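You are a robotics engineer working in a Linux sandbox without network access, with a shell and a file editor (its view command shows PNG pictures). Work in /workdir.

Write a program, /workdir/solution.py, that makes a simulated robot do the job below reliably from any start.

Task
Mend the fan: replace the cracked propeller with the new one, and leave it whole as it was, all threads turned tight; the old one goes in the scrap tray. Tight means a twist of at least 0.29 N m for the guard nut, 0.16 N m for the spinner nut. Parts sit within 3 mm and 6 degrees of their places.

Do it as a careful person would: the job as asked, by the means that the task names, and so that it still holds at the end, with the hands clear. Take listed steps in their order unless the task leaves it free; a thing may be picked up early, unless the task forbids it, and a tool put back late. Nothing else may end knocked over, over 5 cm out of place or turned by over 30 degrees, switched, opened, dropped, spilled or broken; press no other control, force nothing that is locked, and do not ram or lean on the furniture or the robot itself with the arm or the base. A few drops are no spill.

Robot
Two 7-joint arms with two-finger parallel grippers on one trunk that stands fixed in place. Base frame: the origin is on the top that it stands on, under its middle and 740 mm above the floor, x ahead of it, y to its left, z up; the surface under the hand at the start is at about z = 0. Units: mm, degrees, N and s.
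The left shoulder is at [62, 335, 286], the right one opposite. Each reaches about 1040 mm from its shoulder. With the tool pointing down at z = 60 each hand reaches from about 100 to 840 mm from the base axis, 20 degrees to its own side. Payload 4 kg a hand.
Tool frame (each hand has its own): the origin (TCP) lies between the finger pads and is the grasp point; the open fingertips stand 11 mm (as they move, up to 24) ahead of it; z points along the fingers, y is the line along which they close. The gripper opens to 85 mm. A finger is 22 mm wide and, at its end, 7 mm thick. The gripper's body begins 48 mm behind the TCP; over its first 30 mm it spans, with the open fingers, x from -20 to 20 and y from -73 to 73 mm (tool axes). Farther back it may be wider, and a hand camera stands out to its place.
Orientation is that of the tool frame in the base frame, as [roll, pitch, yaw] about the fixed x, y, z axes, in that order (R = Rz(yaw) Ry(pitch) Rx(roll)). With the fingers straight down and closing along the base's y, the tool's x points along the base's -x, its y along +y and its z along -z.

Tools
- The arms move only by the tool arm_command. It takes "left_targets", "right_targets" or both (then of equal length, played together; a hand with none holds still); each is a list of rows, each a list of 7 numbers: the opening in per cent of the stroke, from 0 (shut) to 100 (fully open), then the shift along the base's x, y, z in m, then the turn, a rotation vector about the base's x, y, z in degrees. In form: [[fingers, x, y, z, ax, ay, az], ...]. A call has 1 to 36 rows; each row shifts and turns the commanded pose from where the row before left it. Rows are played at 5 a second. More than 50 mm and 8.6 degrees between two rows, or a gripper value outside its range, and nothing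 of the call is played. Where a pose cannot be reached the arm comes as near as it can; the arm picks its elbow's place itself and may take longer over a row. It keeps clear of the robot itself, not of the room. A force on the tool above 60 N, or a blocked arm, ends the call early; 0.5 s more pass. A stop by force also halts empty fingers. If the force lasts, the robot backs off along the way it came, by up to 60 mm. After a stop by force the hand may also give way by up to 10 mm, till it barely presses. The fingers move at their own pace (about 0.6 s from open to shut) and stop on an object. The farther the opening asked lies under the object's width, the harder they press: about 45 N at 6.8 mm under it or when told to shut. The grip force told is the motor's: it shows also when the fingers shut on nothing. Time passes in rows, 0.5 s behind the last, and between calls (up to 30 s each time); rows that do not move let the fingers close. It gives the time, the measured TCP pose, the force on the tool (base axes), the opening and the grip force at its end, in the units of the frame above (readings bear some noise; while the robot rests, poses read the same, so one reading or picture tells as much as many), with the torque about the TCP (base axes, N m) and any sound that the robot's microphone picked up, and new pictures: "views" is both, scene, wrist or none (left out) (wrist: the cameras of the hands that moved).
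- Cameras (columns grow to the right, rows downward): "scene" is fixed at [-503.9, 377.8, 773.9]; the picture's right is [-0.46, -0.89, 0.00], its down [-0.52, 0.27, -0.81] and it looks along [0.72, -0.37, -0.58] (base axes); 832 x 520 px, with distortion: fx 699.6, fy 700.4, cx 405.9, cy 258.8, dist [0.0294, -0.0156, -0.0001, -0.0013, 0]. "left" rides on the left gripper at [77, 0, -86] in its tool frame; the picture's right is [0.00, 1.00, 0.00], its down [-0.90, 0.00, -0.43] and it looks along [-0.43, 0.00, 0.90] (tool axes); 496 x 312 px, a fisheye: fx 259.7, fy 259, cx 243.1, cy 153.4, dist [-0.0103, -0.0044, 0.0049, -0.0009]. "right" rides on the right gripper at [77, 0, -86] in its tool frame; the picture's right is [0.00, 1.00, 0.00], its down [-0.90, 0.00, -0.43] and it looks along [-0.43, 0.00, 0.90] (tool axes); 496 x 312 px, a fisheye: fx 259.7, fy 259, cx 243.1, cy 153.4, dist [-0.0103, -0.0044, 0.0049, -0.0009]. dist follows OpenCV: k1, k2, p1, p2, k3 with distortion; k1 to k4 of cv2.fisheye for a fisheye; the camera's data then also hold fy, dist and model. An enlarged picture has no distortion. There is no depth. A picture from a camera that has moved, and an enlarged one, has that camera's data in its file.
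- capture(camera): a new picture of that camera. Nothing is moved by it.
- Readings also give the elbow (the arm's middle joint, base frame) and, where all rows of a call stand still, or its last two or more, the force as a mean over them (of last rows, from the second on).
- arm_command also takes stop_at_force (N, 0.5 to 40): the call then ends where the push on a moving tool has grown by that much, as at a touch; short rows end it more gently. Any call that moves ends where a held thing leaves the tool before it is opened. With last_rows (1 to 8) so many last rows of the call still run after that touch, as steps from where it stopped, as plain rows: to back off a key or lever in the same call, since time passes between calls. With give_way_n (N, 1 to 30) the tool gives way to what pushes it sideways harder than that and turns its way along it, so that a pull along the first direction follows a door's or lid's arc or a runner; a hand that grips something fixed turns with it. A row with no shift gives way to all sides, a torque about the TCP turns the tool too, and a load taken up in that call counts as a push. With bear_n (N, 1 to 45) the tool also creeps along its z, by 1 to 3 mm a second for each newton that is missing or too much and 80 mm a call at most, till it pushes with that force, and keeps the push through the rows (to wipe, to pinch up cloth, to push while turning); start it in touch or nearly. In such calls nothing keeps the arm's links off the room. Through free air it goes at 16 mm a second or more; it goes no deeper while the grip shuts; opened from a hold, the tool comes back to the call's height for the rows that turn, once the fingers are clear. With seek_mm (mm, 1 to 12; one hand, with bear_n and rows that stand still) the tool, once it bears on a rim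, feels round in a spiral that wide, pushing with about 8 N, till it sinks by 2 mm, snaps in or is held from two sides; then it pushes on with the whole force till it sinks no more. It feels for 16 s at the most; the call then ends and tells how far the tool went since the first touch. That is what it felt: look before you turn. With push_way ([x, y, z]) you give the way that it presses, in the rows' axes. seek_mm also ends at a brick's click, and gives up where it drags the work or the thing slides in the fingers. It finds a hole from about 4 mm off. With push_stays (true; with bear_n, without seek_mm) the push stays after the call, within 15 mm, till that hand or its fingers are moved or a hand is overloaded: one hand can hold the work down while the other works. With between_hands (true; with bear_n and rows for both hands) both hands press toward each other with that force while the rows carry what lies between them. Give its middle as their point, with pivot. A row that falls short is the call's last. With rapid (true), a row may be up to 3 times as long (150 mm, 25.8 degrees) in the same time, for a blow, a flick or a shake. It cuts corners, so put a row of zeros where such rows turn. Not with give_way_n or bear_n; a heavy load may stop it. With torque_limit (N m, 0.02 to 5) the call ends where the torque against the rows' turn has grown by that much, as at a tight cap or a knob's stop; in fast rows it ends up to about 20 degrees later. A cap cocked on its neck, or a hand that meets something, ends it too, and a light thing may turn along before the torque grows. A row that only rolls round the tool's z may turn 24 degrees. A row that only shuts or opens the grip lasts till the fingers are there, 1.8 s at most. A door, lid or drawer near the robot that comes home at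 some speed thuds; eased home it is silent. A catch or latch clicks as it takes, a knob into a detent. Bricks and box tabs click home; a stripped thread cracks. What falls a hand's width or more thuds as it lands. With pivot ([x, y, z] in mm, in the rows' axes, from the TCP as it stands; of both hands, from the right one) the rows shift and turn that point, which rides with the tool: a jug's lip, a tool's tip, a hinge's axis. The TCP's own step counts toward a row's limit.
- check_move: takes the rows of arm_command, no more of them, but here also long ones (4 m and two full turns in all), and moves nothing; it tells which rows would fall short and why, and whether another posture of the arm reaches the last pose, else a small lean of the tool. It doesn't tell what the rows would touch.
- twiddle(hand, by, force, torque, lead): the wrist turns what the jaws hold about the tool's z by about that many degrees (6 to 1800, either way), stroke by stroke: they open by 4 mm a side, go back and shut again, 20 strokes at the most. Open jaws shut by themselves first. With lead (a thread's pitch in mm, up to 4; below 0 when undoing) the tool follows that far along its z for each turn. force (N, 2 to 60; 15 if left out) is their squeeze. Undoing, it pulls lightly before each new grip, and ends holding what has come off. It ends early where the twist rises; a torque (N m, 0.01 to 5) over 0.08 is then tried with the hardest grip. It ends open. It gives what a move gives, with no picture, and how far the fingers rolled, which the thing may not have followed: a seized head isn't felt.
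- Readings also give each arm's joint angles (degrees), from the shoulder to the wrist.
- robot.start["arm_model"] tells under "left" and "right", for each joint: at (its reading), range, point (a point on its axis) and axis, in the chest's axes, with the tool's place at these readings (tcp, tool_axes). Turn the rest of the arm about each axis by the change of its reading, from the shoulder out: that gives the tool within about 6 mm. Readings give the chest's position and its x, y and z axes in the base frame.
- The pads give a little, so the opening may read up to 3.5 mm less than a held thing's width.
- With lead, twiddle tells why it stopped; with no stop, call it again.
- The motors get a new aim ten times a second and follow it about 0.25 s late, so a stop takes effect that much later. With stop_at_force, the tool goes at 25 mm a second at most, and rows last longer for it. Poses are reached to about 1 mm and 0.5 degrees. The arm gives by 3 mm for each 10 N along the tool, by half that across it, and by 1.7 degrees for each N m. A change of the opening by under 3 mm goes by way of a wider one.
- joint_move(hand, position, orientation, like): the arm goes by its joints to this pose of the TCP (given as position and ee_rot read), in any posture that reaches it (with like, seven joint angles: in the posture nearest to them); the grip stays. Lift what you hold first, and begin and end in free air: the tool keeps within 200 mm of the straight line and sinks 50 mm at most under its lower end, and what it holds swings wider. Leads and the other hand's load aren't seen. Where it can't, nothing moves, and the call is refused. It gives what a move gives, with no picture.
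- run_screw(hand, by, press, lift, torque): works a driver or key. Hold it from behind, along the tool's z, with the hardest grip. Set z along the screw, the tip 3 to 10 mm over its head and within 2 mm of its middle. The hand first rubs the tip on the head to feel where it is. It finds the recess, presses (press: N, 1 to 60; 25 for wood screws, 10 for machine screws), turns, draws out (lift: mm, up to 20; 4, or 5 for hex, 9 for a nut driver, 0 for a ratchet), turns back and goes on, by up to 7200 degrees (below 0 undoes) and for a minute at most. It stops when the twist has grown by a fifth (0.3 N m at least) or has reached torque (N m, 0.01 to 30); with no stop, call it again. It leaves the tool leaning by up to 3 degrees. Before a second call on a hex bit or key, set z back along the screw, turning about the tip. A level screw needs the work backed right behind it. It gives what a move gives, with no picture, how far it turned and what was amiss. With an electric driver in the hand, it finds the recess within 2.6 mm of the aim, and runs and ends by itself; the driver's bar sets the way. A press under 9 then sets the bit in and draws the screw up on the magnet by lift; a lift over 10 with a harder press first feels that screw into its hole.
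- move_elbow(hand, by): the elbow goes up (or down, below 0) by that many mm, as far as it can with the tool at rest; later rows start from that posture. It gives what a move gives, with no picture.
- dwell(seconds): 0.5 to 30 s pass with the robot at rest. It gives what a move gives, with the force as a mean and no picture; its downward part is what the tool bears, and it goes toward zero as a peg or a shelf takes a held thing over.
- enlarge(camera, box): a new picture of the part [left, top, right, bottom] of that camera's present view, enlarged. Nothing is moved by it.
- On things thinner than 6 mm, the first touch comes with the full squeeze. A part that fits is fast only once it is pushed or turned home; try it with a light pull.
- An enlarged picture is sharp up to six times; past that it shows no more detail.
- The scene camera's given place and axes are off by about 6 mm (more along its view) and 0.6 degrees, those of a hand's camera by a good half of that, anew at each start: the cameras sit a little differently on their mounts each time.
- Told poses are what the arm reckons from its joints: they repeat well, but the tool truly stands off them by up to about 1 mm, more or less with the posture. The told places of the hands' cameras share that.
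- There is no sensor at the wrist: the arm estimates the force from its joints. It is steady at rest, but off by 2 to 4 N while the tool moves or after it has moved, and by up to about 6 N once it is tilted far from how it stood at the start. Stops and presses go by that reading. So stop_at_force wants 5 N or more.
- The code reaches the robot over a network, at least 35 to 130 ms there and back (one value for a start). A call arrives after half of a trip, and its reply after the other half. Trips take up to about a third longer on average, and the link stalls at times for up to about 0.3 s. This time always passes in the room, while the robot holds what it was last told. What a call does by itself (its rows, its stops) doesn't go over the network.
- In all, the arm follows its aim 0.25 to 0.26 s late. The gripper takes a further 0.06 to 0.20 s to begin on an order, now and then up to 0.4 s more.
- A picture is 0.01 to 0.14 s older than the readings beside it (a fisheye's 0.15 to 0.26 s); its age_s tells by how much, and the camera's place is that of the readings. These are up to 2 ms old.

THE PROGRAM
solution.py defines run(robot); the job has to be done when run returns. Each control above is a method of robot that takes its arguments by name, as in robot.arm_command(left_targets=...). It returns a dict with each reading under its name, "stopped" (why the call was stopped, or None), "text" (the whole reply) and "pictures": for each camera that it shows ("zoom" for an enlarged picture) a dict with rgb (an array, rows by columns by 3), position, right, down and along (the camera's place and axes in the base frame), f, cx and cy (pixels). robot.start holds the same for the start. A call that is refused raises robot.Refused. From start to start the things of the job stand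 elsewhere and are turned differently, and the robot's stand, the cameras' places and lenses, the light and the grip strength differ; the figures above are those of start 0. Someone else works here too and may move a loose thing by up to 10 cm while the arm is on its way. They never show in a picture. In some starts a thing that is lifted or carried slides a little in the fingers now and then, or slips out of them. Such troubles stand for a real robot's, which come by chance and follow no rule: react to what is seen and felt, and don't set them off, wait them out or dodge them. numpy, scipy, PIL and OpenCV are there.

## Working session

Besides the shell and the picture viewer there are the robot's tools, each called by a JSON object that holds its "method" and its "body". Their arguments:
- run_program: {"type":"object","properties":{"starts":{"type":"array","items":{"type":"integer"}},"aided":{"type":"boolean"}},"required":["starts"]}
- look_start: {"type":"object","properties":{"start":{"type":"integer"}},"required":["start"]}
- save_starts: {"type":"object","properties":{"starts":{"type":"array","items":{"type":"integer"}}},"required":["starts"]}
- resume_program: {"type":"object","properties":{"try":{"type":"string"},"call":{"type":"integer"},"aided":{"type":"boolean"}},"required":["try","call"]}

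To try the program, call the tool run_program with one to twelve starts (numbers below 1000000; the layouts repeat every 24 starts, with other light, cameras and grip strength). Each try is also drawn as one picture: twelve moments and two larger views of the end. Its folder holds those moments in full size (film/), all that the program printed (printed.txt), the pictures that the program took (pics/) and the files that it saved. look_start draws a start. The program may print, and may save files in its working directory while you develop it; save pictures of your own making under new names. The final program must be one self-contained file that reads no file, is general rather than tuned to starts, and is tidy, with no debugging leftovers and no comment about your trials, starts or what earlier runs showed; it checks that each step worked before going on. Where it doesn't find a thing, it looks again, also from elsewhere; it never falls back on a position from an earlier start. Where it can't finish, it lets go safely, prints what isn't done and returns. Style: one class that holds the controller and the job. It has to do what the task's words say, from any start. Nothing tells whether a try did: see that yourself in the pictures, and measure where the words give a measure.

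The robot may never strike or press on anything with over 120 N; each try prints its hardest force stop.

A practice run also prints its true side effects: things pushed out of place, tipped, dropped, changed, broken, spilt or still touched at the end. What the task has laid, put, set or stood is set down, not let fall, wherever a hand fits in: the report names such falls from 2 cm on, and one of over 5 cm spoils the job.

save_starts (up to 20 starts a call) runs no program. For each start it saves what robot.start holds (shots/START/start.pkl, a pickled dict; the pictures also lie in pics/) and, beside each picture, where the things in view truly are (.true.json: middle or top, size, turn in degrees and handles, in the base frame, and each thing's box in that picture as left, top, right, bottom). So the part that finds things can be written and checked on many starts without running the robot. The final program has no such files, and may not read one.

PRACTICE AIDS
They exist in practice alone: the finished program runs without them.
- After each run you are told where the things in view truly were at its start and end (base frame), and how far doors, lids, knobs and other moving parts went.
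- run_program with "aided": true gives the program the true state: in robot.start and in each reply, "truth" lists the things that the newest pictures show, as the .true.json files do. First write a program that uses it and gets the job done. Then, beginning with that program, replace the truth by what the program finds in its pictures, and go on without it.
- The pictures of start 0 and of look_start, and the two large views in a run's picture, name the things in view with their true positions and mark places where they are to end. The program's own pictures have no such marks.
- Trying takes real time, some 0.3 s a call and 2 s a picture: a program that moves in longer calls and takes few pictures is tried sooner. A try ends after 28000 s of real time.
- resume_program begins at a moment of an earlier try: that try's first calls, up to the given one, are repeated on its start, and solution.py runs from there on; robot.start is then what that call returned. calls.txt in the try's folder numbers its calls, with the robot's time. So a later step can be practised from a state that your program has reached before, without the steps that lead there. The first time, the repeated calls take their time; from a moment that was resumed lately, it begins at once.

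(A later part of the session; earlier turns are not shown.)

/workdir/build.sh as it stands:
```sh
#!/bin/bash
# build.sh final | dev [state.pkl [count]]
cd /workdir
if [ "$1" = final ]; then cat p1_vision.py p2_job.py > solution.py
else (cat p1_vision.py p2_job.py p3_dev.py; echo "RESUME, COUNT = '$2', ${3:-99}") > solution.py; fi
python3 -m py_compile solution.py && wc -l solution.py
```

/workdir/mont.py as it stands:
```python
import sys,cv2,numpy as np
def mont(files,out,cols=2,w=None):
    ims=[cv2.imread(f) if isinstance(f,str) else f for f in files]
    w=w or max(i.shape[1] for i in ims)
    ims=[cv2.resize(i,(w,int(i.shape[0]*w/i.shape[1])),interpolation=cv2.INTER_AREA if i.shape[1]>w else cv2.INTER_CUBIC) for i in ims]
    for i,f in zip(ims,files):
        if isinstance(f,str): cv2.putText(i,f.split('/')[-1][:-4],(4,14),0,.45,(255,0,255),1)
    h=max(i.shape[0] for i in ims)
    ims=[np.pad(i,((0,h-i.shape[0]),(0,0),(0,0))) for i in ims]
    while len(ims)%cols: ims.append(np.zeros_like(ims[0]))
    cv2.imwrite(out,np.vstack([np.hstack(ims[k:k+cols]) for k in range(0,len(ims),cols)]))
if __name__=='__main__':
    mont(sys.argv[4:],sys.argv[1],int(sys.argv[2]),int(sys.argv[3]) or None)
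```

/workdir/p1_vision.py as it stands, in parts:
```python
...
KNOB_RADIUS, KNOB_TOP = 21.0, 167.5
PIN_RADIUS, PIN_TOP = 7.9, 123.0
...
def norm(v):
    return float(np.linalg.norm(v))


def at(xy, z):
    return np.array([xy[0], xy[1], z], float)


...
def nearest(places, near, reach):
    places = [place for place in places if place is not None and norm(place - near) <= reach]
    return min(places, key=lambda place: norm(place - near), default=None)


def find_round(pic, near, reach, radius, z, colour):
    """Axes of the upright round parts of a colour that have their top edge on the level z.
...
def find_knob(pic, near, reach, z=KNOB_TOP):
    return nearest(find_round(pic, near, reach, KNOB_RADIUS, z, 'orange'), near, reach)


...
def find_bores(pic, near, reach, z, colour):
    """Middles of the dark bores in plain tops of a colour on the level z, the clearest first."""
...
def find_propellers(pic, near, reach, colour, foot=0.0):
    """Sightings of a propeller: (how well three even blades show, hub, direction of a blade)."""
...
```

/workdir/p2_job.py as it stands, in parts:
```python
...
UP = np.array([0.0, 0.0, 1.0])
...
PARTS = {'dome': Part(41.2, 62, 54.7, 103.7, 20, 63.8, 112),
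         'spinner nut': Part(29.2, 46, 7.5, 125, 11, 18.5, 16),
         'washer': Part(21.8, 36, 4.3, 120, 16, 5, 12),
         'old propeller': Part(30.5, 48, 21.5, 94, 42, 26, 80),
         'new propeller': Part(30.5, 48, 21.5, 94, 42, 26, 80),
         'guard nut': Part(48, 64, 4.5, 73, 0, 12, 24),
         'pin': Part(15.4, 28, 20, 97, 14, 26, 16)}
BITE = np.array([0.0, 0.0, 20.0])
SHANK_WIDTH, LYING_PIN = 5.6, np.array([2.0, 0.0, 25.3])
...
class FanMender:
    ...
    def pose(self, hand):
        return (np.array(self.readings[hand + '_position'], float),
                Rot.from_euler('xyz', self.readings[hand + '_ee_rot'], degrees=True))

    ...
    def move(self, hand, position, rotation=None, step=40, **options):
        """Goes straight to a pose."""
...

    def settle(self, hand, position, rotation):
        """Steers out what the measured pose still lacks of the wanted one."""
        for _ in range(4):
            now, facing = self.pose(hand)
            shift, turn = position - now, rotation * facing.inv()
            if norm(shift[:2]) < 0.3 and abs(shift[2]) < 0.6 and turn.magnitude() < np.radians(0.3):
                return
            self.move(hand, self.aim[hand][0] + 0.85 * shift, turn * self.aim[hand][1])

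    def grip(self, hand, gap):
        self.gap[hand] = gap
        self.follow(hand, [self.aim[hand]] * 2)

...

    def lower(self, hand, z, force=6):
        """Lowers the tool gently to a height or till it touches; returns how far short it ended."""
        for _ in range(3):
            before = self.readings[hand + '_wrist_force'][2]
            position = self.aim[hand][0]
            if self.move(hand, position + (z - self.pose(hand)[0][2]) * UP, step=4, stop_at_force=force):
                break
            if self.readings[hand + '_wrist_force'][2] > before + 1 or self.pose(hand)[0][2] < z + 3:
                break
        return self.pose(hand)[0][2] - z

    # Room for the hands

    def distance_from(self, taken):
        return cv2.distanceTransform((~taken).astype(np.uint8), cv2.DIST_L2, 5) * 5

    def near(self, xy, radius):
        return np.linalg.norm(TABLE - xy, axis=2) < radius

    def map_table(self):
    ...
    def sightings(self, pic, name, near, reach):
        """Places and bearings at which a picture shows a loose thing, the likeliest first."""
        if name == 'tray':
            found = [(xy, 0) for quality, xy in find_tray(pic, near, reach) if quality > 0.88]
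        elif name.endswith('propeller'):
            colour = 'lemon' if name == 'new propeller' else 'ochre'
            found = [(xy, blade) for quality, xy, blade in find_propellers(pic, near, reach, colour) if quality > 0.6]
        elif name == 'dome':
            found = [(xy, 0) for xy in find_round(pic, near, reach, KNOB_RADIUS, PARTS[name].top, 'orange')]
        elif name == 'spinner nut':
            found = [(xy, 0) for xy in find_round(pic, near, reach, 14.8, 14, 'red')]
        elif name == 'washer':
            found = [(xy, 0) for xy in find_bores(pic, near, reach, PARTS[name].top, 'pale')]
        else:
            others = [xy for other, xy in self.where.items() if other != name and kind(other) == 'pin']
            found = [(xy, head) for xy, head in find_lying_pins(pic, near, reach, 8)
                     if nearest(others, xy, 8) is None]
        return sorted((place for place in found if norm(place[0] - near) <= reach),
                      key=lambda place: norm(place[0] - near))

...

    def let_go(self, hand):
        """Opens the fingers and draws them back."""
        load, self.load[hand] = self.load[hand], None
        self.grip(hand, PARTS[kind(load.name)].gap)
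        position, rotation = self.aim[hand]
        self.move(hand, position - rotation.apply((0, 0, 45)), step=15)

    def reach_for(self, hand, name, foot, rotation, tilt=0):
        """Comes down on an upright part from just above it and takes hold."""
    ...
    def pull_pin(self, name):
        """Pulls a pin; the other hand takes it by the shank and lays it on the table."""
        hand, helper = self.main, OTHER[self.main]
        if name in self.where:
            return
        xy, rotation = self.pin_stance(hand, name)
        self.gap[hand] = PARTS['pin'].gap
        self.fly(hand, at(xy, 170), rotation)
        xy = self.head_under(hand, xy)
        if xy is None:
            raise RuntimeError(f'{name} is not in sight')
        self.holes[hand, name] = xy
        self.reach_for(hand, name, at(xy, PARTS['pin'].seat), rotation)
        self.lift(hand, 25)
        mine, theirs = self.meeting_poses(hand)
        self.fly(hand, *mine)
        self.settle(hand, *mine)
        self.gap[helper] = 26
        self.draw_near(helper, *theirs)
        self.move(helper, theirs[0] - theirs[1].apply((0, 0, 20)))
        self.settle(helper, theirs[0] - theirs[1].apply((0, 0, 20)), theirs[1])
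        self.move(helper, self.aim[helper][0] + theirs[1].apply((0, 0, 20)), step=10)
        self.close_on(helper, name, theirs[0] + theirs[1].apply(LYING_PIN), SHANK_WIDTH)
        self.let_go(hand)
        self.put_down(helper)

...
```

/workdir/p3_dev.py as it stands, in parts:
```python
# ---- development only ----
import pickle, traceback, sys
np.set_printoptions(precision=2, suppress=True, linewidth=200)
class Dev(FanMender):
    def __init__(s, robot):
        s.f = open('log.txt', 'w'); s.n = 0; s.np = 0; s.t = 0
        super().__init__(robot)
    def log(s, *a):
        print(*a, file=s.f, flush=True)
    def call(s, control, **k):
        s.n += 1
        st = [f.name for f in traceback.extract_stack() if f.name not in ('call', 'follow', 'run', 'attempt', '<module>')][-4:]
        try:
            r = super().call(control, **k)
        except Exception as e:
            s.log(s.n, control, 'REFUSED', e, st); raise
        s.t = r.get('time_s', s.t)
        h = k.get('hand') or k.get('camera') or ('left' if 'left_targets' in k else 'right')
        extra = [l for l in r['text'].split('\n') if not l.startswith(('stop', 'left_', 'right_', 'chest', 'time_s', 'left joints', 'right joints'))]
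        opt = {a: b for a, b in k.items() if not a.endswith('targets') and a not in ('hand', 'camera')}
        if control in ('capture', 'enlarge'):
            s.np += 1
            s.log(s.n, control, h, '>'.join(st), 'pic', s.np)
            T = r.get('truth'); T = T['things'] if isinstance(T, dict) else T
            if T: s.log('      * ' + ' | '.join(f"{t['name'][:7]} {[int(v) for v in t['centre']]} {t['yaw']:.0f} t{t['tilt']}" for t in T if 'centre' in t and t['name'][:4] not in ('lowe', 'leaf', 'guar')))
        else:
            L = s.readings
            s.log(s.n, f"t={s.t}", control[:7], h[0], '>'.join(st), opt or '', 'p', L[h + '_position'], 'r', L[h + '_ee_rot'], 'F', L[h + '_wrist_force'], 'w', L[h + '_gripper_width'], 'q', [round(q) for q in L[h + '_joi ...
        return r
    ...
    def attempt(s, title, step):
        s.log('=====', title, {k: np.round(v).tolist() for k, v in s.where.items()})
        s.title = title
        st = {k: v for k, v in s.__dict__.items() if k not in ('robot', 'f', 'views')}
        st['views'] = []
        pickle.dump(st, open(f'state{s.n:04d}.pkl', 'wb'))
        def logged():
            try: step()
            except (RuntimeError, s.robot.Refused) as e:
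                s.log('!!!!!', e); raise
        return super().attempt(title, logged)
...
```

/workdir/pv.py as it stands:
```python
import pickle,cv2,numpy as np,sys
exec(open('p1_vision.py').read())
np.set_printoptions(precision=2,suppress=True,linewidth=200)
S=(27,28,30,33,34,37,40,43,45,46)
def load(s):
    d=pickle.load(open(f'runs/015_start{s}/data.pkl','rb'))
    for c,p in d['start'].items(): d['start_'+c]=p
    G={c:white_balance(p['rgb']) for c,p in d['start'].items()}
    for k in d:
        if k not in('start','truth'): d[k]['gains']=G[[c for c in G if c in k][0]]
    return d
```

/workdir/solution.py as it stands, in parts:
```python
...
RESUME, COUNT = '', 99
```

```bash
cd /workdir && cat > lg.sh <<'EOF'
#!/bin/bash
# lg.sh run 'from' 'to' : compact log
sed -n "/$2/,/${3:-NOTHINGHERE}/p" runs/$1*/log.txt | sed -E 's/(logged|_run_code)>//g; s/arm_com //; s/STOP stopped in row ([0-9]+) \([a-z]+ hand\): the force on the tool changed by as much as was asked[^[]*/TOUCH\1 /; s/stop_at_force/saf/; s/, /,/g; s/[a-z_]+>[a-z_]+>([a-z_]+>[a-z_]+)/\1/' | if [ -z "$T" ]; then grep -v '^      \*'; else cat; fi | cut -c1-${W:-200}
EOF
chmod +x lg.sh; grep "=====" runs/016_start0/log.txt | cut -c1-40 | tr '\n' ' '; ./lg.sh 016 '= lift the dome' '= screw the' | grep -v "settle>\|rise>\|rest>"
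```

```text
===== find the fan {} ===== gauge the left hand {} ===== gauge the right hand {} ===== find the tray and the new propelle ===== pull pin 1 {'tray': [302.0, -185.0 ===== pull pin 2 {'tray': [302.0, -185.0 ===== pull pin 3 {'tray': [302.0, -185.0 ===== pull pin 4 {'tray': [302.0, -185.0 ===== lift the dome off {'tray': [302.0, ===== unscrew the spinner nut {'tray': [ ===== take the washer off {'tray': [302. ===== put the cracked propeller in the t ===== tighten the guard nut {'tray': [29 ===== fit the new propeller {'tray': [29 ===== fit the washer {'tray': [298.0, -1 ===== screw the spinner nut on {'tray':  ===== lift the dome off {'tray': [302.0,-185.0],'new propeller': [62.0,-156.0],'pin 1': [310.0,490.0],'pin 2': [415.0,530.0],'pin 3': [215.0,550.0],'pin 4': [325.0,600.0]}
174 t=299.4 joint_m l fly>rest {'position': [302.48711305964287,470.0,430.0],'orientation': [180.0,0.0,29.999999999999993],'like': [-30,-4.5,0,88.4,0,96,0]} p [302.4,470.3,429.7] r [180.0,0.0,30.2] F 
175 t=302.9 r fly>swing  p [158.5,48.9,324.2] r [179.8,0.3,75.5] F [-1.2,-0.4,2.0] w 62.0 q [42,17,-45,89,12,80,-12]  
176 t=304.3 r fly>move  p [158.4,48.4,223.3] r [179.9,0.3,75.4] F [-2.8,-0.3,0.9] w 62.0 q [44,22,-42,102,17,63,-17]  
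177 t=305.2 r reach_for>move  p [158.3,47.7,202.3] r [179.9,0.3,75.4] F [-2.0,-1.4,0.4] w 62.0 q [45,24,-41,104,18,59,-18]  
181 t=310.1 r lower>move {'saf': 6} p [157.8,47.5,177.9] r [-179.9,0.0,75.4] F [-0.9,-0.4,0.5] w 62.0 q [46,25,-40,107,20,54,-20]  
186 t=315.8 r close_on>grip  p [159.1,48.5,179.1] r [179.8,0.1,75.2] F [0.5,-2.3,4.3] w 40.4 q [45,26,-42,107,21,55,-21]  
   load dome [-0.05 -0.   75.4 ] foot [158.47  48.48 103.7 ]
187 t=318.0 r take_off_dome>lift>move  p [158.7,48.0,208.5] r [-179.8,0.0,75.2] F [-0.4,-1.2,0.1] w 40.4 q [43,23,-43,104,18,60,-18]  
189 t=324.2 r fly>swing  p [324.5,-485.5,365.9] r [179.9,0.2,-30.3] F [-1.1,-1.3,1.3] w 40.4 q [-25,-1,6,97,0,84,0]  
190 t=326.4 r fly>move  p [324.7,-484.4,121.0] r [179.9,0.2,-30.2] F [-0.7,0.5,0.6] w 40.4 q [-28,17,3,127,-2,35,2]  
191 t=327.3 r take_off_dome>put_down>move  p [325.4,-485.8,120.6] r [179.9,0.2,-30.2] F [-1.4,0.5,0.6] w 40.4 q [-28,18,3,127,-2,36,2]  
192 t=330.5 r lower>move {'saf': 6} p [325.7,-486.2,75.3] r [179.8,0.2,-30.3] F [-1.6,-1.3,1.0] w 40.4 q [-28,24,3,130,-2,26,3]  
193 t=332.8 r let_go>grip  p [325.8,-486.2,75.2] r [179.9,0.2,-30.3] F [-3.2,0.0,0.4] w 62.8 q [-28,24,3,130,-2,26,3]  
194 t=334.4 r let_go>move  p [325.1,-486.1,119.1] r [179.9,0.2,-30.2] F [-1.1,-0.4,1.6] w 62.8 q [-28,18,4,127,-2,35,2]  
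===== unscrew the spinner nut {'tray': [302.0,-185.0],'new propeller': [62.0,-156.0],'pin 1': [310.0,490.0],'pin 2': [415.0,530.0],'pin 3': [215.0,550.0],'pin 4': [325.0,600.0],'dome': [325.0,-485.0]}
196 t=340.9 r fly>swing  p [158.6,48.5,324.0] r [179.8,0.5,75.7] F [-1.2,-0.1,0.7] w 45.6 q [42,17,-45,89,12,80,-12]  
197 t=342.5 r fly>move  p [158.2,48.7,199.9] r [179.9,0.4,75.6] F [-1.1,0.1,0.8] w 45.6 q [45,24,-42,104,18,59,-18]  
198 t=343.4 r reach_for>move  p [158.4,48.4,178.5] r [179.9,0.4,75.6] F [-0.7,0.2,1.4] w 45.6 q [46,26,-40,107,20,55,-20]  
203 t=349.6 r lower>move {'saf': 6} p [158.7,48.9,152.0] r [179.9,0.2,75.4] F [-1.8,-1.3,1.1] w 45.6 q [48,28,-39,109,22,51,-22]  
206 t=352.9 r close_on>grip  p [159.3,48.5,152.8] r [-179.9,-0.5,75.1] F [0.4,-3.1,2.3] w 28.9 q [47,28,-39,110,22,50,-22]  
   load spinner nut [-0.47 -0.   27.8 ] foot [158.47  48.48 125.  ]
207 t=420.1 twiddle r unscrew_spinner_nut>twiddle {'force': 30,'by': -720,'lead': -1.0} p [160.2,48.8,155.4] r [178.9,0.3,-106.4] F [-1.4,-1.0,1.6] w 43.2 q [28,45,-75,109,48,66,132]  ['fingers rolled
208 t=425.4 r unscrew_spinner_nut>swing  p [157.9,48.9,155.5] r [-179.9,0.1,75.3] F [-2.0,-0.6,1.2] w 43.2 q [55,25,-27,109,15,50,-15]  
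213 t=489.1 twiddle r unscrew_spinner_nut>twiddle {'force': 30,'by': -720,'lead': -1.0} p [159.9,49.0,160.1] r [179.8,0.7,-105.0] F [-0.7,-0.4,1.8] w 42.0 q [30,42,-72,109,46,64,135]  ['fingers rolled
214 t=494.4 r unscrew_spinner_nut>swing  p [157.9,48.8,160.3] r [-179.9,0.1,75.4] F [-0.8,-0.9,1.5] w 42.0 q [57,24,-24,109,12,50,-12]  
219 t=555.4 twiddle r unscrew_spinner_nut>twiddle {'force': 30,'by': -720,'lead': -1.0} p [160.4,49.1,168.0] r [179.2,0.1,-105.0] F [-0.7,-1.5,1.8] w 28.9 q [29,42,-73,107,44,65,137] STOP it has come 
220 t=556.9 r unscrew_spinner_nut>lift>move  p [160.6,49.3,183.8] r [179.2,0.1,-105.0] F [-0.2,0.1,0.1] w 28.9 q [28,41,-74,106,42,67,138]  
222 t=566.3 r fly>swing  p [496.5,-157.3,324.1] r [-180.0,0.2,-28.1] F [-1.5,-0.7,1.8] w 28.9 q [16,22,-8,75,3,82,-52]  
223 t=567.9 r fly>swing  p [521.2,-200.8,324.2] r [179.9,0.1,-59.3] F [-0.8,-0.1,2.3] w 28.9 q [16,23,0,74,0,83,-75]  
224 t=570.1 r fly>move  p [520.6,-200.8,73.1] r [180.0,0.1,-59.3] F [-0.9,-0.9,2.1] w 28.9 q [15,39,-1,98,1,43,-75]  
225 t=571.0 r unscrew_spinner_nut>put_down>move  p [519.7,-200.5,73.5] r [180.0,0.1,-59.2] F [-0.8,-1.0,2.2] w 28.9 q [15,39,-1,98,1,43,-75]  
226 t=574.1 r lower>move {'saf': 6} p [520.7,-200.4,31.9] r [179.9,0.2,-59.3] F [-1.3,-0.2,2.6] w 28.9 q [15,43,0,99,0,37,-75] TOUCH13 
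227 t=575.2 r lower>move {'saf': 6} p [520.9,-200.3,31.9] r [180.0,0.1,-59.3] F [-1.5,-0.6,2.8] w 28.9 q [15,43,0,99,0,37,-75] TOUCH3 
228 t=576.4 r lower>move {'saf': 6} p [520.9,-200.3,31.8] r [180.0,0.1,-59.3] F [-1.1,-0.2,2.1] w 28.9 q [15,43,0,99,0,37,-75] TOUCH3 
229 t=577.7 r let_go>grip  p [521.0,-200.3,31.8] r [180.0,0.1,-59.3] F [-1.0,0.1,1.5] w 46.0 q [15,43,0,99,0,37,-75]  
230 t=579.3 r let_go>move  p [521.4,-200.5,76.5] r [180.0,0.1,-59.3] F [-0.4,-0.1,1.9] w 46.0 q [15,39,0,98,0,44,-75]  
===== take the washer off {'tray': [302.0,-185.0],'new propeller': [62.0,-156.0],'pin 1': [310.0,490.0],'pin 2': [415.0,530.0],'pin 3': [215.0,550.0],'pin 4': [325.0,600.0],'dome': [325.0,-485.0],'spi
232 t=585.6 r fly>swing  p [157.9,48.1,323.0] r [180.0,0.0,75.4] F [0.0,-0.1,2.2] w 36.0 q [45,15,-39,90,10,79,-10]  
233 t=587.2 r fly>move  p [158.2,47.5,194.5] r [-179.9,0.1,75.3] F [-1.7,-1.3,1.7] w 36.0 q [48,23,-36,106,16,57,-16]  
234 t=588.1 r reach_for>move  p [158.6,47.9,158.4] r [-179.9,0.0,75.3] F [-0.4,-0.6,1.5] w 36.0 q [50,26,-34,109,19,51,-18]  
237 t=591.6 r lower>move {'saf': 6} p [158.2,49.0,143.8] r [179.8,0.1,75.6] F [-2.0,-1.3,1.4] w 36.0 q [51,28,-34,110,20,48,-20]  
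242 t=596.9 r close_on>grip  p [158.8,48.5,144.4] r [179.6,0.1,75.6] F [0.5,-2.3,2.3] w 22.0 q [51,27,-33,110,20,49,-20]  
   load washer [-0.06 -0.   24.4 ] foot [158.47  48.48 120.  ]
243 t=599.0 r take_off_washer>lift>move  p [158.0,49.0,170.2] r [179.8,0.1,75.6] F [-0.3,0.7,0.9] w 22.0 q [50,25,-35,108,18,53,-18]  
245 t=604.4 r fly>swing  p [530.0,-285.4,323.1] r [179.8,0.3,65.6] F [-1.7,-0.5,-0.1] w 22.0 q [-9,24,-23,75,10,83,52]  
246 t=606.5 r fly>move  p [529.9,-284.9,68.8] r [179.8,0.3,65.6] F [-0.7,-1.0,0.6] w 22.0 q [-6,40,-18,99,17,43,45]  
247 t=607.5 r take_off_washer>put_down>move  p [530.1,-284.8,68.8] r [179.8,0.3,65.6] F [-0.3,-1.1,0.4] w 22.0 q [-6,40,-18,99,17,43,45]  
248 t=610.7 r lower>move {'saf': 6} p [530.5,-285.2,24.3] r [179.9,-0.2,65.6] F [-1.7,-1.0,2.5] w 22.0 q [-5,45,-16,101,19,37,44] TOUCH13 
249 t=612.1 r let_go>grip  p [530.5,-285.2,24.3] r [179.9,-0.2,65.6] F [-1.7,-1.0,2.1] w 36.4 q [-5,45,-16,101,19,37,44]  
250 t=613.6 r let_go>move  p [530.2,-285.2,69.3] r [179.8,-0.2,65.6] F [-1.2,-0.1,1.5] w 36.4 q [-6,40,-18,99,17,43,46]  
===== put the cracked propeller in the tray {'tray': [302.0,-185.0],'new propeller': [62.0,-156.0],'pin 1': [310.0,490.0],'pin 2': [415.0,530.0],'pin 3': [215.0,550.0],'pin 4': [325.0,600.0],'dome': [
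252 t=618.2 r fly>swing  p [301.7,-185.0,339.9] r [179.9,-6.0,30.8] F [-0.1,-0.4,1.8] w 84.8 q [-1,-8,-26,108,-4,74,6]  
253 capture right look>look pic 16
254 t=620.9 r fly>swing  p [158.1,48.8,322.7] r [-179.9,0.2,75.3] F [-1.1,-1.2,1.7] w 48.8 q [38,18,-50,89,14,80,-14]  
255 t=622.4 r fly>move  p [158.2,48.9,194.8] r [-179.8,0.2,75.2] F [-1.7,-1.8,0.7] w 48.8 q [42,26,-47,105,22,59,-22]  
256 t=623.6 r reach_for>move  p [158.3,48.1,153.7] r [-179.8,0.2,75.2] F [-1.3,-0.6,1.0] w 48.8 q [44,29,-44,109,25,52,-25]  
261 t=629.2 r lower>move {'saf': 6} p [158.7,47.6,135.3] r [180.0,-0.3,75.2] F [-0.9,-0.8,1.4] w 48.8 q [45,30,-42,111,27,48,-27]  
266 t=634.5 r close_on>grip  p [159.1,48.6,135.4] r [179.5,0.1,75.5] F [2.5,-2.1,1.7] w 30.8 q [46,31,-42,110,27,49,-27]  
   load old propeller [-0.2  -0.   41.39] foot [158.47  48.48  94.  ]
267 t=637.4 r scrap_propeller>lift>move  p [157.9,48.9,185.4] r [179.6,0.1,75.5] F [-0.6,-1.2,0.3] w 30.8 q [42,27,-46,106,23,57,-23]  
269 t=641.6 r fly>swing  p [298.3,-189.4,329.9] r [179.8,0.2,30.7] F [-1.9,0.0,1.0] w 30.8 q [0,-4,-28,105,-2,78,3]  
270 t=643.7 r fly>move  p [297.9,-189.8,89.8] r [179.8,0.2,30.8] F [-1.9,-0.9,1.5] w 30.8 q [11,22,-25,134,20,28,-21]  
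271 t=644.7 r scrap_propeller>put_down>move  p [298.7,-188.7,90.0] r [179.8,0.2,30.7] F [-1.7,-0.9,1.2] w 30.8 q [11,22,-25,134,20,28,-21]  
272 t=647.9 r lower>move {'saf': 6} p [298.7,-189.7,45.3] r [179.8,0.2,30.7] F [-1.4,-1.2,1.2] w 30.8 q [18,29,-16,137,27,17,-27] TOUCH13 
273 t=649.1 r let_go>grip  p [298.8,-189.7,45.2] r [179.8,0.2,30.7] F [-1.2,-1.2,0.6] w 48.4 q [18,29,-16,137,27,17,-27]  
274 t=650.6 r let_go>move  p [298.8,-189.0,90.1] r [179.8,0.2,30.7] F [-0.6,0.0,1.2] w 48.4 q [11,22,-25,134,20,28,-21]  
===== tighten the guard nut {'tray': [298.0,-190.0],'new propeller': [62.0,-156.0],'pin 1': [310.0,490.0],'pin 2': [415.0,530.0],'pin 3': [215.0,550.0],'pin 4': [325.0,600.0],'dome': [325.0,-485.0],'s
276 t=655.2 r fly>swing  p [157.9,49.2,322.7] r [-179.9,0.3,75.5] F [-2.2,-1.8,0.4] w 64.4 q [36,19,-53,89,15,80,-15]  
277 t=656.7 r fly>move  p [158.4,48.5,194.2] r [-179.9,0.2,75.4] F [-0.9,-1.3,2.0] w 64.4 q [41,26,-48,105,22,59,-22]  
278 t=657.9 r reach_for>move  p [158.5,48.3,118.3] r [-179.9,0.2,75.4] F [-1.8,-0.9,1.0] w 64.4 q [46,33,-42,112,30,47,-28]  
282 t=662.8 r lower>move {'saf': 6} p [157.8,48.6,97.3] r [-180.0,-0.2,75.5] F [-0.3,-0.3,1.7] w 64.4 q [48,35,-39,113,32,43,-31]  
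287 t=668.5 r close_on>grip  p [159.7,49.3,97.7] r [179.6,0.3,75.1] F [2.1,0.8,0.1] w 48.0 q [47,35,-40,113,33,44,-32]  
   load guard nut [-0.98 -0.   24.7 ] foot [158.47  48.48  73.  ]
288 t=680.4 twiddle r tighten_guard_nut>tighten>twiddle {'force': 30,'by': 360,'lead': 1.5,'torque': 0.37} p [159.7,49.3,97.6] r [179.6,0.3,68.3] F [-1.0,-1.0,1.4] w 70.9 q [49,35,-38,113,31,44,-37] S
289 t=682.4 r tighten_guard_nut>move  p [158.6,48.3,174.8] r [179.6,0.3,68.2] F [-0.5,0.2,0.1] w 70.9 q [44,27,-44,107,23,56,-30]  
===== fit the new propeller {'tray': [298.0,-190.0],'new propeller': [62.0,-156.0],'pin 1': [310.0,490.0],'pin 2': [415.0,530.0],'pin 3': [215.0,550.0],'pin 4': [325.0,600.0],'dome': [325.0,-485.0],'s
292 t=693.7 l fly>swing  p [61.5,-155.8,324.4] r [-179.7,0.0,-134.7] F [1.5,0.2,-0.6] w 48.0 q [64,30,-45,71,22,86,28]  
293 t=695.7 l fly>move  p [61.9,-155.7,97.2] r [-179.8,0.0,-134.6] F [0.8,0.0,-0.2] w 48.0 q [66,44,-39,95,33,53,17]  
294 enlarge left look>look pic 17
295 t=696.8 l reach_for>move  p [59.9,-159.2,60.8] r [-179.8,0.0,-134.6] F [0.7,0.2,0.2] w 48.0 q [68,47,-36,96,35,49,15]  
299 t=701.5 l lower>move {'saf': 6} p [59.9,-159.1,41.9] r [179.9,0.2,-134.6] F [1.4,0.5,1.2] w 48.0 q [69,49,-35,96,36,47,15]  
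300 t=702.8 l close_on>grip  p [59.7,-159.1,41.9] r [179.9,0.2,-134.6] F [1.1,0.9,1.1] w 29.6 q [69,49,-35,96,36,47,15]  
   load new propeller [-0.17 -0.   41.9 ] foot [  60.1  -159.05    0.  ]
301 t=704.6 l lift>move  p [60.6,-158.8,61.8] r [179.9,0.2,-134.6] F [1.5,0.8,-1.4] w 29.6 q [68,47,-36,95,35,50,16]  
303 t=709.4 l fly>swing  p [159.3,50.5,332.7] r [-179.9,0.1,-70.2] F [0.8,-0.6,-1.4] w 29.6 q [35,-1,-34,102,0,78,1]  
304 t=711.0 l fly>move  p [159.6,50.6,202.0] r [-179.9,0.0,-70.3] F [0.3,-0.3,-0.6] w 29.6 q [39,9,-35,120,7,53,-8]  
305 t=712.0 l fit>move  p [159.6,50.5,186.9] r [-179.9,0.1,-70.3] F [0.8,-1.3,-0.1] w 29.6 q [40,11,-35,122,8,50,-9]  
307 t=716.5 l lower>move {'saf': 6} p [159.6,50.9,135.8] r [-179.9,0.1,-70.3] F [1.3,0.5,0.8] w 29.6 q [44,17,-32,127,15,39,-16] TOUCH15 
308 t=717.9 l fit_propeller>let_go>grip  p [159.6,50.9,135.7] r [-179.9,0.1,-70.3] F [1.8,0.0,0.5] w 48.4 q [44,17,-32,127,15,39,-16]  
309 t=719.5 l fit_propeller>let_go>move  p [159.0,50.7,180.6] r [-179.9,0.0,-70.3] F [1.6,-0.2,-2.4] w 48.4 q [40,12,-35,123,9,48,-10]  
===== fit the washer {'tray': [298.0,-190.0],'pin 1': [310.0,490.0],'pin 2': [415.0,530.0],'pin 3': [215.0,550.0],'pin 4': [325.0,600.0],'dome': [325.0,-485.0],'spinner nut': [520.0,-200.0],'washer': 
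312 t=727.2 r fly>swing  p [529.9,-284.3,321.6] r [180.0,0.3,65.0] F [-1.2,-1.4,0.5] w 36.8 q [-7,24,-21,75,9,83,52]  
313 t=729.4 r fly>move  p [529.6,-284.5,74.1] r [179.9,0.1,65.3] F [-0.9,-0.5,0.8] w 36.8 q [-5,40,-16,99,15,43,46]  
314 enlarge right look>look pic 18
315 t=730.5 r reach_for>move  p [528.5,-285.0,37.6] r [179.9,0.1,65.3] F [-1.0,-1.4,1.1] w 36.8 q [-4,43,-15,101,17,38,45]  
317 t=733.0 r lower>move {'saf': 6} p [529.8,-285.3,24.3] r [179.9,0.1,65.3] F [-1.0,0.1,0.7] w 36.8 q [-4,45,-14,101,17,36,45]  
321 t=737.4 r close_on>grip  p [529.6,-285.7,24.1] r [179.9,0.1,65.3] F [-2.0,0.2,1.0] w 22.0 q [-4,45,-14,101,17,36,45]  
   load washer [ 0.18 -0.   24.1 ] foot [ 529.57 -285.53    0.  ]
322 t=739.1 r lift>move  p [529.5,-286.2,44.6] r [179.8,0.0,65.3] F [-0.3,-0.6,1.2] w 22.0 q [-5,43,-15,100,16,39,46]  
324 t=745.1 r fly>swing  p [156.9,48.3,321.8] r [179.8,0.2,75.2] F [-1.3,-1.8,0.5] w 22.0 q [48,15,-36,90,9,79,-10]  
325 t=746.6 r fly>move  p [156.9,47.4,181.7] r [179.7,0.1,75.2] F [-1.5,-0.6,0.3] w 22.0 q [51,23,-33,107,16,54,-16]  
326 t=747.6 r fit>move  p [157.2,48.3,167.2] r [179.7,0.1,75.2] F [-0.6,-0.7,0.6] w 22.0 q [52,25,-33,108,17,52,-17]  
331 t=752.9 r lower>move {'saf': 6} p [159.0,47.7,158.8] r [-179.8,0.0,75.2] F [-1.2,-1.2,1.1] w 22.0 q [51,25,-32,109,17,50,-17] TOUCH5 
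332 t=754.0 r lower>move {'saf': 6} p [159.0,47.7,158.8] r [-179.8,0.0,75.1] F [-0.7,-1.3,2.2] w 22.0 q [51,25,-32,109,17,50,-17] TOUCH2 
333 t=756.7 r fit_washer>slide_on>fit {'bear_n': 10,'seek_mm': 6} p [158.8,47.6,144.1] r [179.9,0.1,75.1] F [-1.4,-1.1,2.0] w 22.0 q [52,27,-31,110,18,48,-18] STOP stopped in row 2 (right hand): it sa
334 t=757.8 r lower>move {'saf': 6} p [158.8,47.6,144.1] r [-180.0,0.0,75.1] F [-0.9,-0.7,1.7] w 22.0 q [52,27,-31,110,18,48,-18] TOUCH2 
335 t=758.9 r lower>move {'saf': 6} p [158.8,47.6,144.1] r [-180.0,0.0,75.1] F [-1.2,-0.6,1.9] w 22.0 q [52,27,-31,110,18,48,-18] TOUCH2 
336 t=760.0 r lower>move {'saf': 6} p [158.8,47.6,144.1] r [-180.0,0.0,75.1] F [-1.4,-1.0,1.7] w 22.0 q [52,27,-31,110,18,48,-18] TOUCH2 
337 t=761.2 r fit_washer>let_go>grip  p [158.8,47.6,144.1] r [-180.0,0.0,75.1] F [-1.3,-1.0,1.0] w 36.4 q [52,27,-31,110,18,48,-18]  
338 t=762.8 r fit_washer>let_go>move  p [159.1,47.7,189.4] r [-180.0,0.0,75.1] F [-0.5,-1.3,1.0] w 36.4 q [50,23,-34,106,15,56,-15]  
===== screw the spinner nut on {'tray': [298.0,-190.0],'pin 1': [310.0,490.0],'pin 2': [415.0,530.0],'pin 3': [215.0,550.0],'pin 4': [325.0,600.0],'dome': [325.0,-485.0],'spinner nut': [520.0,-200.0],
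```

```bash
cd /workdir && ./lg.sh 016 '= screw the' | grep pic | head -3; python3 mont.py v/a.png 5 330 $(ls runs/016_start0/look0{12,13,14,15,16,17,18,19,20,21}.png)
```

```text
342 enlarge right look>look pic 19
345 enlarge right look>look pic 20
348 enlarge right look>look pic 21
```

View /workdir/v/a.png

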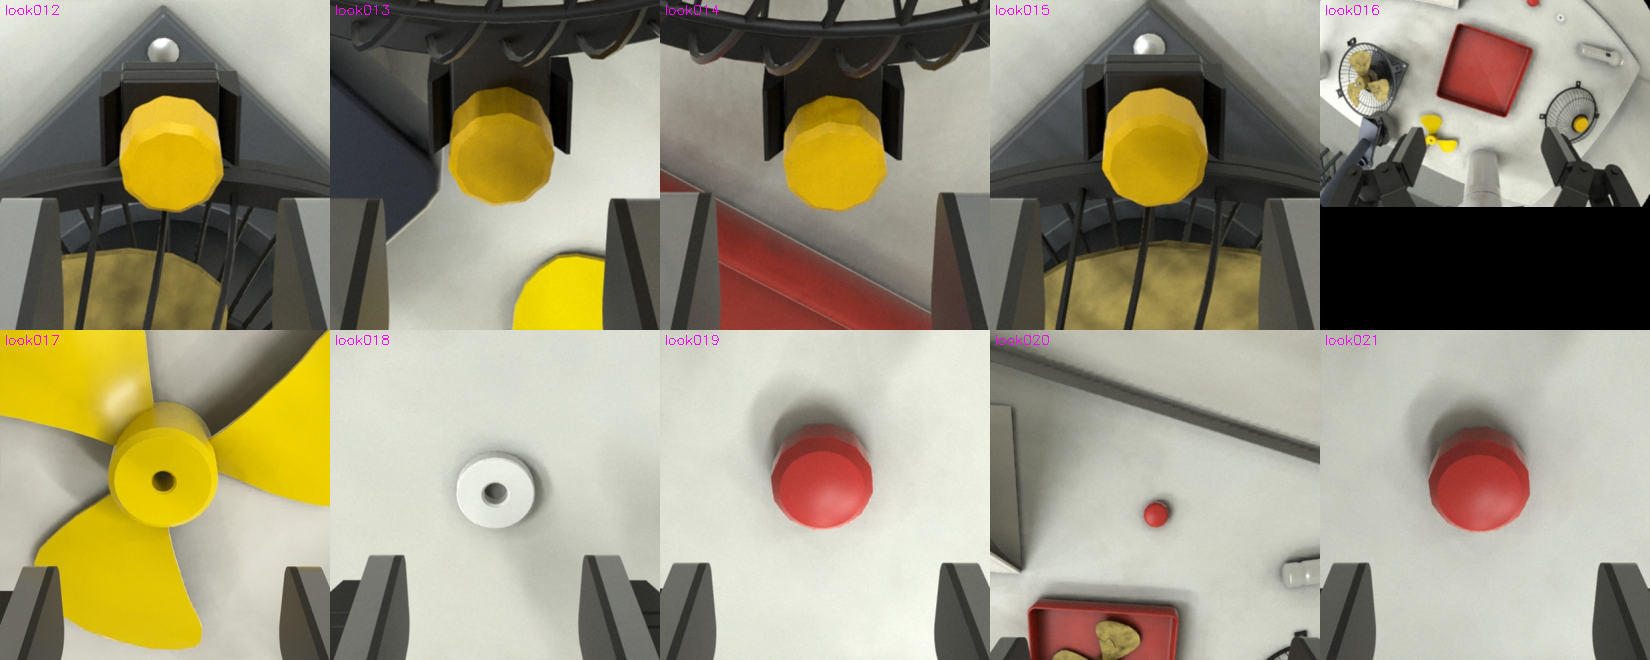

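```bash
cd /workdir && cat >> pv.py <<'EOF'
import glob
def look(run,n):
    d=glob.glob(f'runs/{run}*')[0] if '/' not in run else run
    p=pickle.load(open(f'{d}/look{n:03d}.pkl','rb'));p['rgb']=cv2.imread(f'{d}/look{n:03d}.png')[...,::-1].copy();return p
EOF
python3 - <<'EOF'
from pv import *
for n in (19,21):
  p=look('016',n)
  for z in (10,12,14):
    print(n,z,find_round(p,np.array([521,-200.]),25,14.8,z,'red'))
p=look('016',18);print(find_bores(p,np.array([530,-285.]),25,5,'pale'))
for n in (12,13,14,15):
    p=look('016',n);print(find_round(p,p['point'][:2],8,PIN_RADIUS,PIN_TOP,'orange'),p['point'])
EOF
grep joint_m runs/016_start0/log.txt | sed 's/{.*}//' | cut -c1-200 | head -5; T=1 W=330 ./lg.sh 016 '= screw the' | head -9
```

```text
19 10 [array([ 519.12, -199.78])]
19 12 [array([ 519.55, -200.55])]
19 14 [array([ 520.07, -201.36])]
21 10 [array([ 519.33, -199.64])]
21 12 [array([ 519.79, -200.42])]
21 14 [array([ 520.26, -201.2 ])]
[array([ 529.57, -285.53])]
[array([ 87.96, 120.24])] [ 86.6  120.57 123.  ]
[array([ 86.9 , -24.61])] [ 86.38 -23.39 123.  ]
[array([231.76, -23.69])] [230.35 -23.61 123.  ]
[array([230.56, 119.6 ])] [230.57 120.36 123.  ]
64 t=109.5 joint_m l logged>pull_pin>fly>rest  p [302.8, 469.6, 430.1] r [-179.9, 0.1, 29.8] F [1.3, 0.1, -1.0] w 27.9 q [-27, -4, 3, 88, 0, 96, 0]  
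94 t=154.7 joint_m r pull_pin>put_down>fly>rest  p [340.2, -329.7, 430.1] r [180.0, 0.0, 0.0] F [-1.9, -0.5, 0.9] w 27.9 q [0, -4, 0, 88, 0, 96, 0]  
174 t=299.4 joint_m l take_off_dome>take_hold>fly>rest  p [302.4, 470.3, 429.7] r [180.0, 0.0, 30.2] F [1.4, 0.9, -1.1] w 27.9 q [-23, -5, 7, 88, 1, 96, -1]  
===== screw the spinner nut on {'tray': [298.0,-190.0],'pin 1': [310.0,490.0],'pin 2': [415.0,530.0],'pin 3': [215.0,550.0],'pin 4': [325.0,600.0],'dome': [325.0,-485.0],'spinner nut': [520.0,-200.0],'old propeller': [298.0,-190.0]}
339 t=764.4 r rise>move  p [158.5,47.0,323.2] r [-180.0,0.0,75.1] F [-2.2,-0.7,0.7] w 46.4 q [47,14,-36,90,9,78,-9]  
340 t=768.6 r fly>swing  p [520.1,-200.5,322.9] r [-179.9,0.1,-59.0] F [-0.7,-0.8,0.9] w 46.4 q [18,23,3,74,-1,83,-73]  
341 t=770.5 r fly>move  p [519.6,-199.7,88.4] r [-179.9,0.0,-59.0] F [-0.6,-1.0,0.9] w 46.4 q [18,37,3,98,-3,45,-72]  
342 enlarge right look>look pic 19
      * new pro [163,55,107] 87 t0 | thrust  [160,50,123] -92 t0 | domed w [327,-487,33] 165 t0 | spinner [522,-200,9] -38 t0 | rim pin [224,563,8] -35 t90 | rim pin [336,611,8] -44 t90 | rim pin [322,498,8] -57 t90 | rim pin [428,537,8] -60 t90 | cracked [295,-190,17] -134 t0 | scrap t [301,-189,15] -78 t0 | torch [530,-450,22]
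343 t=772.6 r rise>move  p [519.8,-199.9,323.4] r [-179.9,0.0,-58.9] F [-1.7,-1.8,1.9] w 85.2 q [18,23,3,74,-1,83,-74]  
344 t=775.5 r fly>swing  p [520.4,-199.8,340.0] r [179.9,-6.0,15.9] F [-0.8,-2.2,0.3] w 85.2 q [8,19,-11,78,4,77,-3]  
345 enlarge right look>look pic 20
```

```bash
cd /workdir && cat > ed.py <<'EOF'
def ed(f,*pairs):
    s=open(f).read()
    for a,b in zip(pairs[::2],pairs[1::2]):
        assert s.count(a)==1,(s.count(a),a)
        s=s.replace(a,b)
    open(f,'w').write(s)
def between(f,a,b,new):
    s=open(f).read();i=s.index(a);j=s.index(b,i+1)
    open(f,'w').write(s[:i]+new+s[j:])
EOF
python3 - <<'EOF'
from ed import *
J='p2_job.py'
between(J,'    def settle(','    def grip(','''    def settle(self, hand, position, rotation):
        """Steers out most of what the measured pose still lacks of the wanted one."""
        for slack in (0.7, 1.0):
            now, facing = self.pose(hand)
            shift, turn = position - now, (rotation * facing.inv()).as_rotvec(degrees=True)
            if norm(shift) > slack or norm(turn) > slack:
                self.move(hand, self.aim[hand][0] + 0.7 * shift,
                          Rot.from_rotvec(0.7 * turn, degrees=True) * self.aim[hand][1])

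''')
between(J,'    def lower(','    # Room for','''    def lower(self, hand, z, force=6):
        """Lowers the tool gently to a height or till it touches; returns how far short it ended.

        The force reading is rough, so an early touch counts only when a second try gets no farther.
        """
        short = self.pose(hand)[0][2] - z
        for _ in range(3):
            free = self.move(hand, self.aim[hand][0] - short * UP, step=5, stop_at_force=force)
            before, short = short, self.pose(hand)[0][2] - z
            if free or short < 4.5 or short > before - 0.7:
                break
        return short

''')
ed(J,"""            if name == 'dome':
                axis = find_knob(pic, xy, 25, part.top)
            else:
                colour = {'spinner nut': 'red', 'washer': 'pale', 'new propeller': 'lemon'}.get(name, 'ochre')
                axis = nearest(find_bores(pic, xy, 30, part.top, colour), xy, 30)
""","""            if name.endswith('propeller'):
                axis = nearest(find_bores(pic, xy, 30, part.top, COLOURS[name]), xy, 30)
            else:
                axis = nearest([place for place, _ in self.sightings(pic, name, xy, 25)], xy, 25)
""",
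"""            colour = 'lemon' if name == 'new propeller' else 'ochre'
            found = [(xy, blade) for quality, xy, blade in find_propellers(pic, near, reach, colour) if quality > 0.6]
        elif name == 'dome':
            found = [(xy, 0) for xy in find_round(pic, near, reach, KNOB_RADIUS, PARTS[name].top, 'orange')]
        elif name == 'spinner nut':
            found = [(xy, 0) for xy in find_round(pic, near, reach, 14.8, 14, 'red')]
""","""            found = [(xy, blade) for quality, xy, blade in find_propellers(pic, near, reach, COLOURS[name])
                     if quality > 0.6]
        elif name == 'dome':
            found = [(xy, 0) for xy in find_round(pic, near, reach, KNOB_RADIUS, PARTS[name].top, 'orange')]
        elif name == 'spinner nut':
            found = [(xy, 0) for xy in find_round(pic, near, reach, 14.8, 12, 'red')]
""",
"BITE = np","COLOURS = {'old propeller': 'ochre', 'new propeller': 'lemon'}\nBITE = np",
"""        self.holes[hand, name] = xy
        self.reach_for(hand, name, at(xy, PARTS['pin'].seat), rotation)
""","""        self.reach_for(hand, name, at(xy, PARTS['pin'].seat), rotation)
        self.holes[hand, name] = self.foot(hand)[:2]
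""",
"""    def let_go(self, hand):""","""    def foot(self, hand):
        position, rotation = self.pose(hand)
        return position + rotation.apply(self.load[hand].foot)

    def let_go(self, hand):""")
ed('p3_dev.py',"import pickle, traceback, sys","import pickle, traceback, sys, os",
"s.log('=====', title, {k: np.round(v).tolist() for k, v in s.where.items()})","s.log('=====', title, 'wall', round(os.times().elapsed) % 100000, 't', s.t)",
"opt = {a: b for a, b in k.items() if not a.endswith('targets') and a not in ('hand', 'camera')}","opt = {a: b for a, b in k.items() if not a.endswith('targets') and a not in ('hand', 'camera', 'position', 'orientation', 'like')}")
EOF
ls runs/016_start0/state*; ./build.sh dev /workdir/runs/016_start0/state0338.pkl
```

```text
runs/016_start0/state0000.pkl
runs/016_start0/state0011.pkl
runs/016_start0/state0019.pkl
runs/016_start0/state0028.pkl
runs/016_start0/state0061.pkl
runs/016_start0/state0100.pkl
runs/016_start0/state0137.pkl
runs/016_start0/state0171.pkl
runs/016_start0/state0194.pkl
runs/016_start0/state0230.pkl
runs/016_start0/state0250.pkl
runs/016_start0/state0274.pkl
runs/016_start0/state0289.pkl
runs/016_start0/state0309.pkl
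runs/016_start0/state0338.pkl
1163 solution.py
```

{"method": "resume_program", "body": {"try": "016_start0", "call": 338, "aided": true}}

```text
start 0: the program crashed; ended at 763 s after 0 calls; force stops 0; side effects: none; picture: runs/017_start0/film.png
truly, at the start (base frame, mm): lower wire guard middle [160.0, 50.0, 90.0], turned -90.0 degrees; new propeller middle [66.0, -162.0, 13.0], turned 22.0 degrees; domed wire guard middle [160.0, 50.0, 137.0], turned -90.0 degrees; guard nut middle [160.0, 50.0, 79.0], turned -90.0 degrees; spinner nut middle [160.0, 50.0, 135.0], turned -90.0 degrees; rim pin middle [232.0, -22.0, 111.0], turned -90.0 degrees; rim pin middle [232.0, 122.0, 111.0], turned -90.0 degrees; rim pin middle [88.0, 122.0, 111.0], turned -90.0 degrees; rim pin middle [88.0, -22.0, 111.0], turned -90.0 degrees; cracked propeller middle [157.0, 45.0, 107.0], turned -90.0 degrees; scrap top [301.0, -189.0, 4.0], turned -78.0 degrees; leaflet middle [452.0, 170.0, 133.0], turned -78.0 degrees; scrap tray middle [301.0, -189.0, 15.0], turned -78.0 degrees
truly, at the end (base frame, mm): lower wire guard middle [160.0, 50.0, 90.0], turned -90.0 degrees; new propeller middle [163.0, 55.0, 107.0], turned 87.0 degrees; thrust washer middle [160.0, 50.0, 123.0], turned -92.0 degrees; domed wire guard middle [327.0, -487.0, 33.0], turned 165.0 degrees; guard nut middle [160.0, 50.0, 79.0], turned -98.0 degrees; spinner nut middle [522.0, -200.0, 9.0], turned -38.0 degrees; rim pin middle [224.0, 563.0, 8.0], turned -35.0 degrees; rim pin middle [336.0, 611.0, 8.0], turned -44.0 degrees; rim pin middle [322.0, 498.0, 8.0], turned -57.0 degrees; rim pin middle [428.0, 537.0, 8.0], turned -60.0 degrees; cracked propeller middle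 [295.0, -190.0, 17.0], turned -134.0 degrees; scrap top [301.0, -189.0, 4.0], turned -78.0 degrees; leaflet middle [452.0, 170.0, 133.0], turned -78.0 degrees; scrap tray middle [301.0, -189.0, 15.0], turned -78.0 degrees
Traceback (most recent call last):
  File "solution.py", line 1152, in run
    d = Dev(robot)
  File "solution.py", line 1106, in __init__
    super().__init__(robot)
    ~~~~~~~~~~~~~~~~^^^^^^^
  File "solution.py", line 396, in __init__
    self.first = {hand: (pictures[hand], *self.pose(hand)) for hand in HANDS}
                         ~~~~~~~~^^^^^^
KeyError: 'left'
```

```bash
cd /workdir && python3 - <<'EOF'
from ed import *
ed('p3_dev.py',"        super().__init__(robot)\n","        if RESUME: s.robot = robot; s.readings = dict(robot.start)\n        else: super().__init__(robot)\n")
EOF
./build.sh dev /workdir/runs/016_start0/state0338.pkl
```

```text
1164 solution.py
```

{"method": "resume_program", "body": {"try": "016_start0", "call": 338, "aided": true}}

```text
start 0: the program ran to its end; ended at 763 s after 0 calls; force stops 0; side effects: none; picture: runs/018_start0/film.png
truly, at the start (base frame, mm): lower wire guard middle [160.0, 50.0, 90.0], turned -90.0 degrees; new propeller middle [66.0, -162.0, 13.0], turned 22.0 degrees; domed wire guard middle [160.0, 50.0, 137.0], turned -90.0 degrees; guard nut middle [160.0, 50.0, 79.0], turned -90.0 degrees; spinner nut middle [160.0, 50.0, 135.0], turned -90.0 degrees; rim pin middle [232.0, -22.0, 111.0], turned -90.0 degrees; rim pin middle [232.0, 122.0, 111.0], turned -90.0 degrees; rim pin middle [88.0, 122.0, 111.0], turned -90.0 degrees; rim pin middle [88.0, -22.0, 111.0], turned -90.0 degrees; cracked propeller middle [157.0, 45.0, 107.0], turned -90.0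 degrees; scrap top [301.0, -189.0, 4.0], turned -78.0 degrees; leaflet middle [452.0, 170.0, 133.0], turned -78.0 degrees; scrap tray middle [301.0, -189.0, 15.0], turned -78.0 degrees
truly, at the end (base frame, mm): lower wire guard middle [160.0, 50.0, 90.0], turned -90.0 degrees; new propeller middle [163.0, 55.0, 107.0], turned 87.0 degrees; thrust washer middle [160.0, 50.0, 123.0], turned -92.0 degrees; domed wire guard middle [327.0, -487.0, 33.0], turned 165.0 degrees; guard nut middle [160.0, 50.0, 79.0], turned -98.0 degrees; spinner nut middle [522.0, -200.0, 9.0], turned -38.0 degrees; rim pin middle [224.0, 563.0, 8.0], turned -35.0 degrees; rim pin middle [336.0, 611.0, 8.0], turned -44.0 degrees; rim pin middle [322.0, 498.0, 8.0], turned -57.0 degrees; rim pin middle [428.0, 537.0, 8.0], turned -60.0 degrees; cracked propeller middle [295.0, -190.0, 17.0], turned -134.0 degrees; scrap top [301.0, -189.0, 4.0], turned -78.0 degrees; leaflet middle [452.0, 170.0, 133.0], turned -78.0 degrees; scrap tray middle [301.0, -189.0, 15.0], turned -78.0 degrees
Traceback (most recent call last):
  File "solution.py", line 1160, in run
    d.run()
    ~~~~~^^
  File "solution.py", line 1089, in run
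    while steps and self.attempt(*steps[0]):
                    ~~~~~~~~~~~~^^^^^^^^^^^
  File "solution.py", line 1142, in attempt
    pickle.dump(st, open(f'state{s.n:04d}.pkl', 'wb'))
    ~~~~~~~~~~~^^^^^^^^^^^^^^^^^^^^^^^^^^^^^^^^^^^^^^^
AttributeError: Can't get local object 'run.<locals>.<lambda>'

calls 338 pics 18 t 762.8
```

```bash
cd /workdir && sed -i "s/not in ('robot', 'f', 'views')/not in ('robot', 'f', 'views', 'steps')/" p3_dev.py && ./build.sh dev /workdir/runs/016_start0/state0338.pkl
```

```text
1164 solution.py
```

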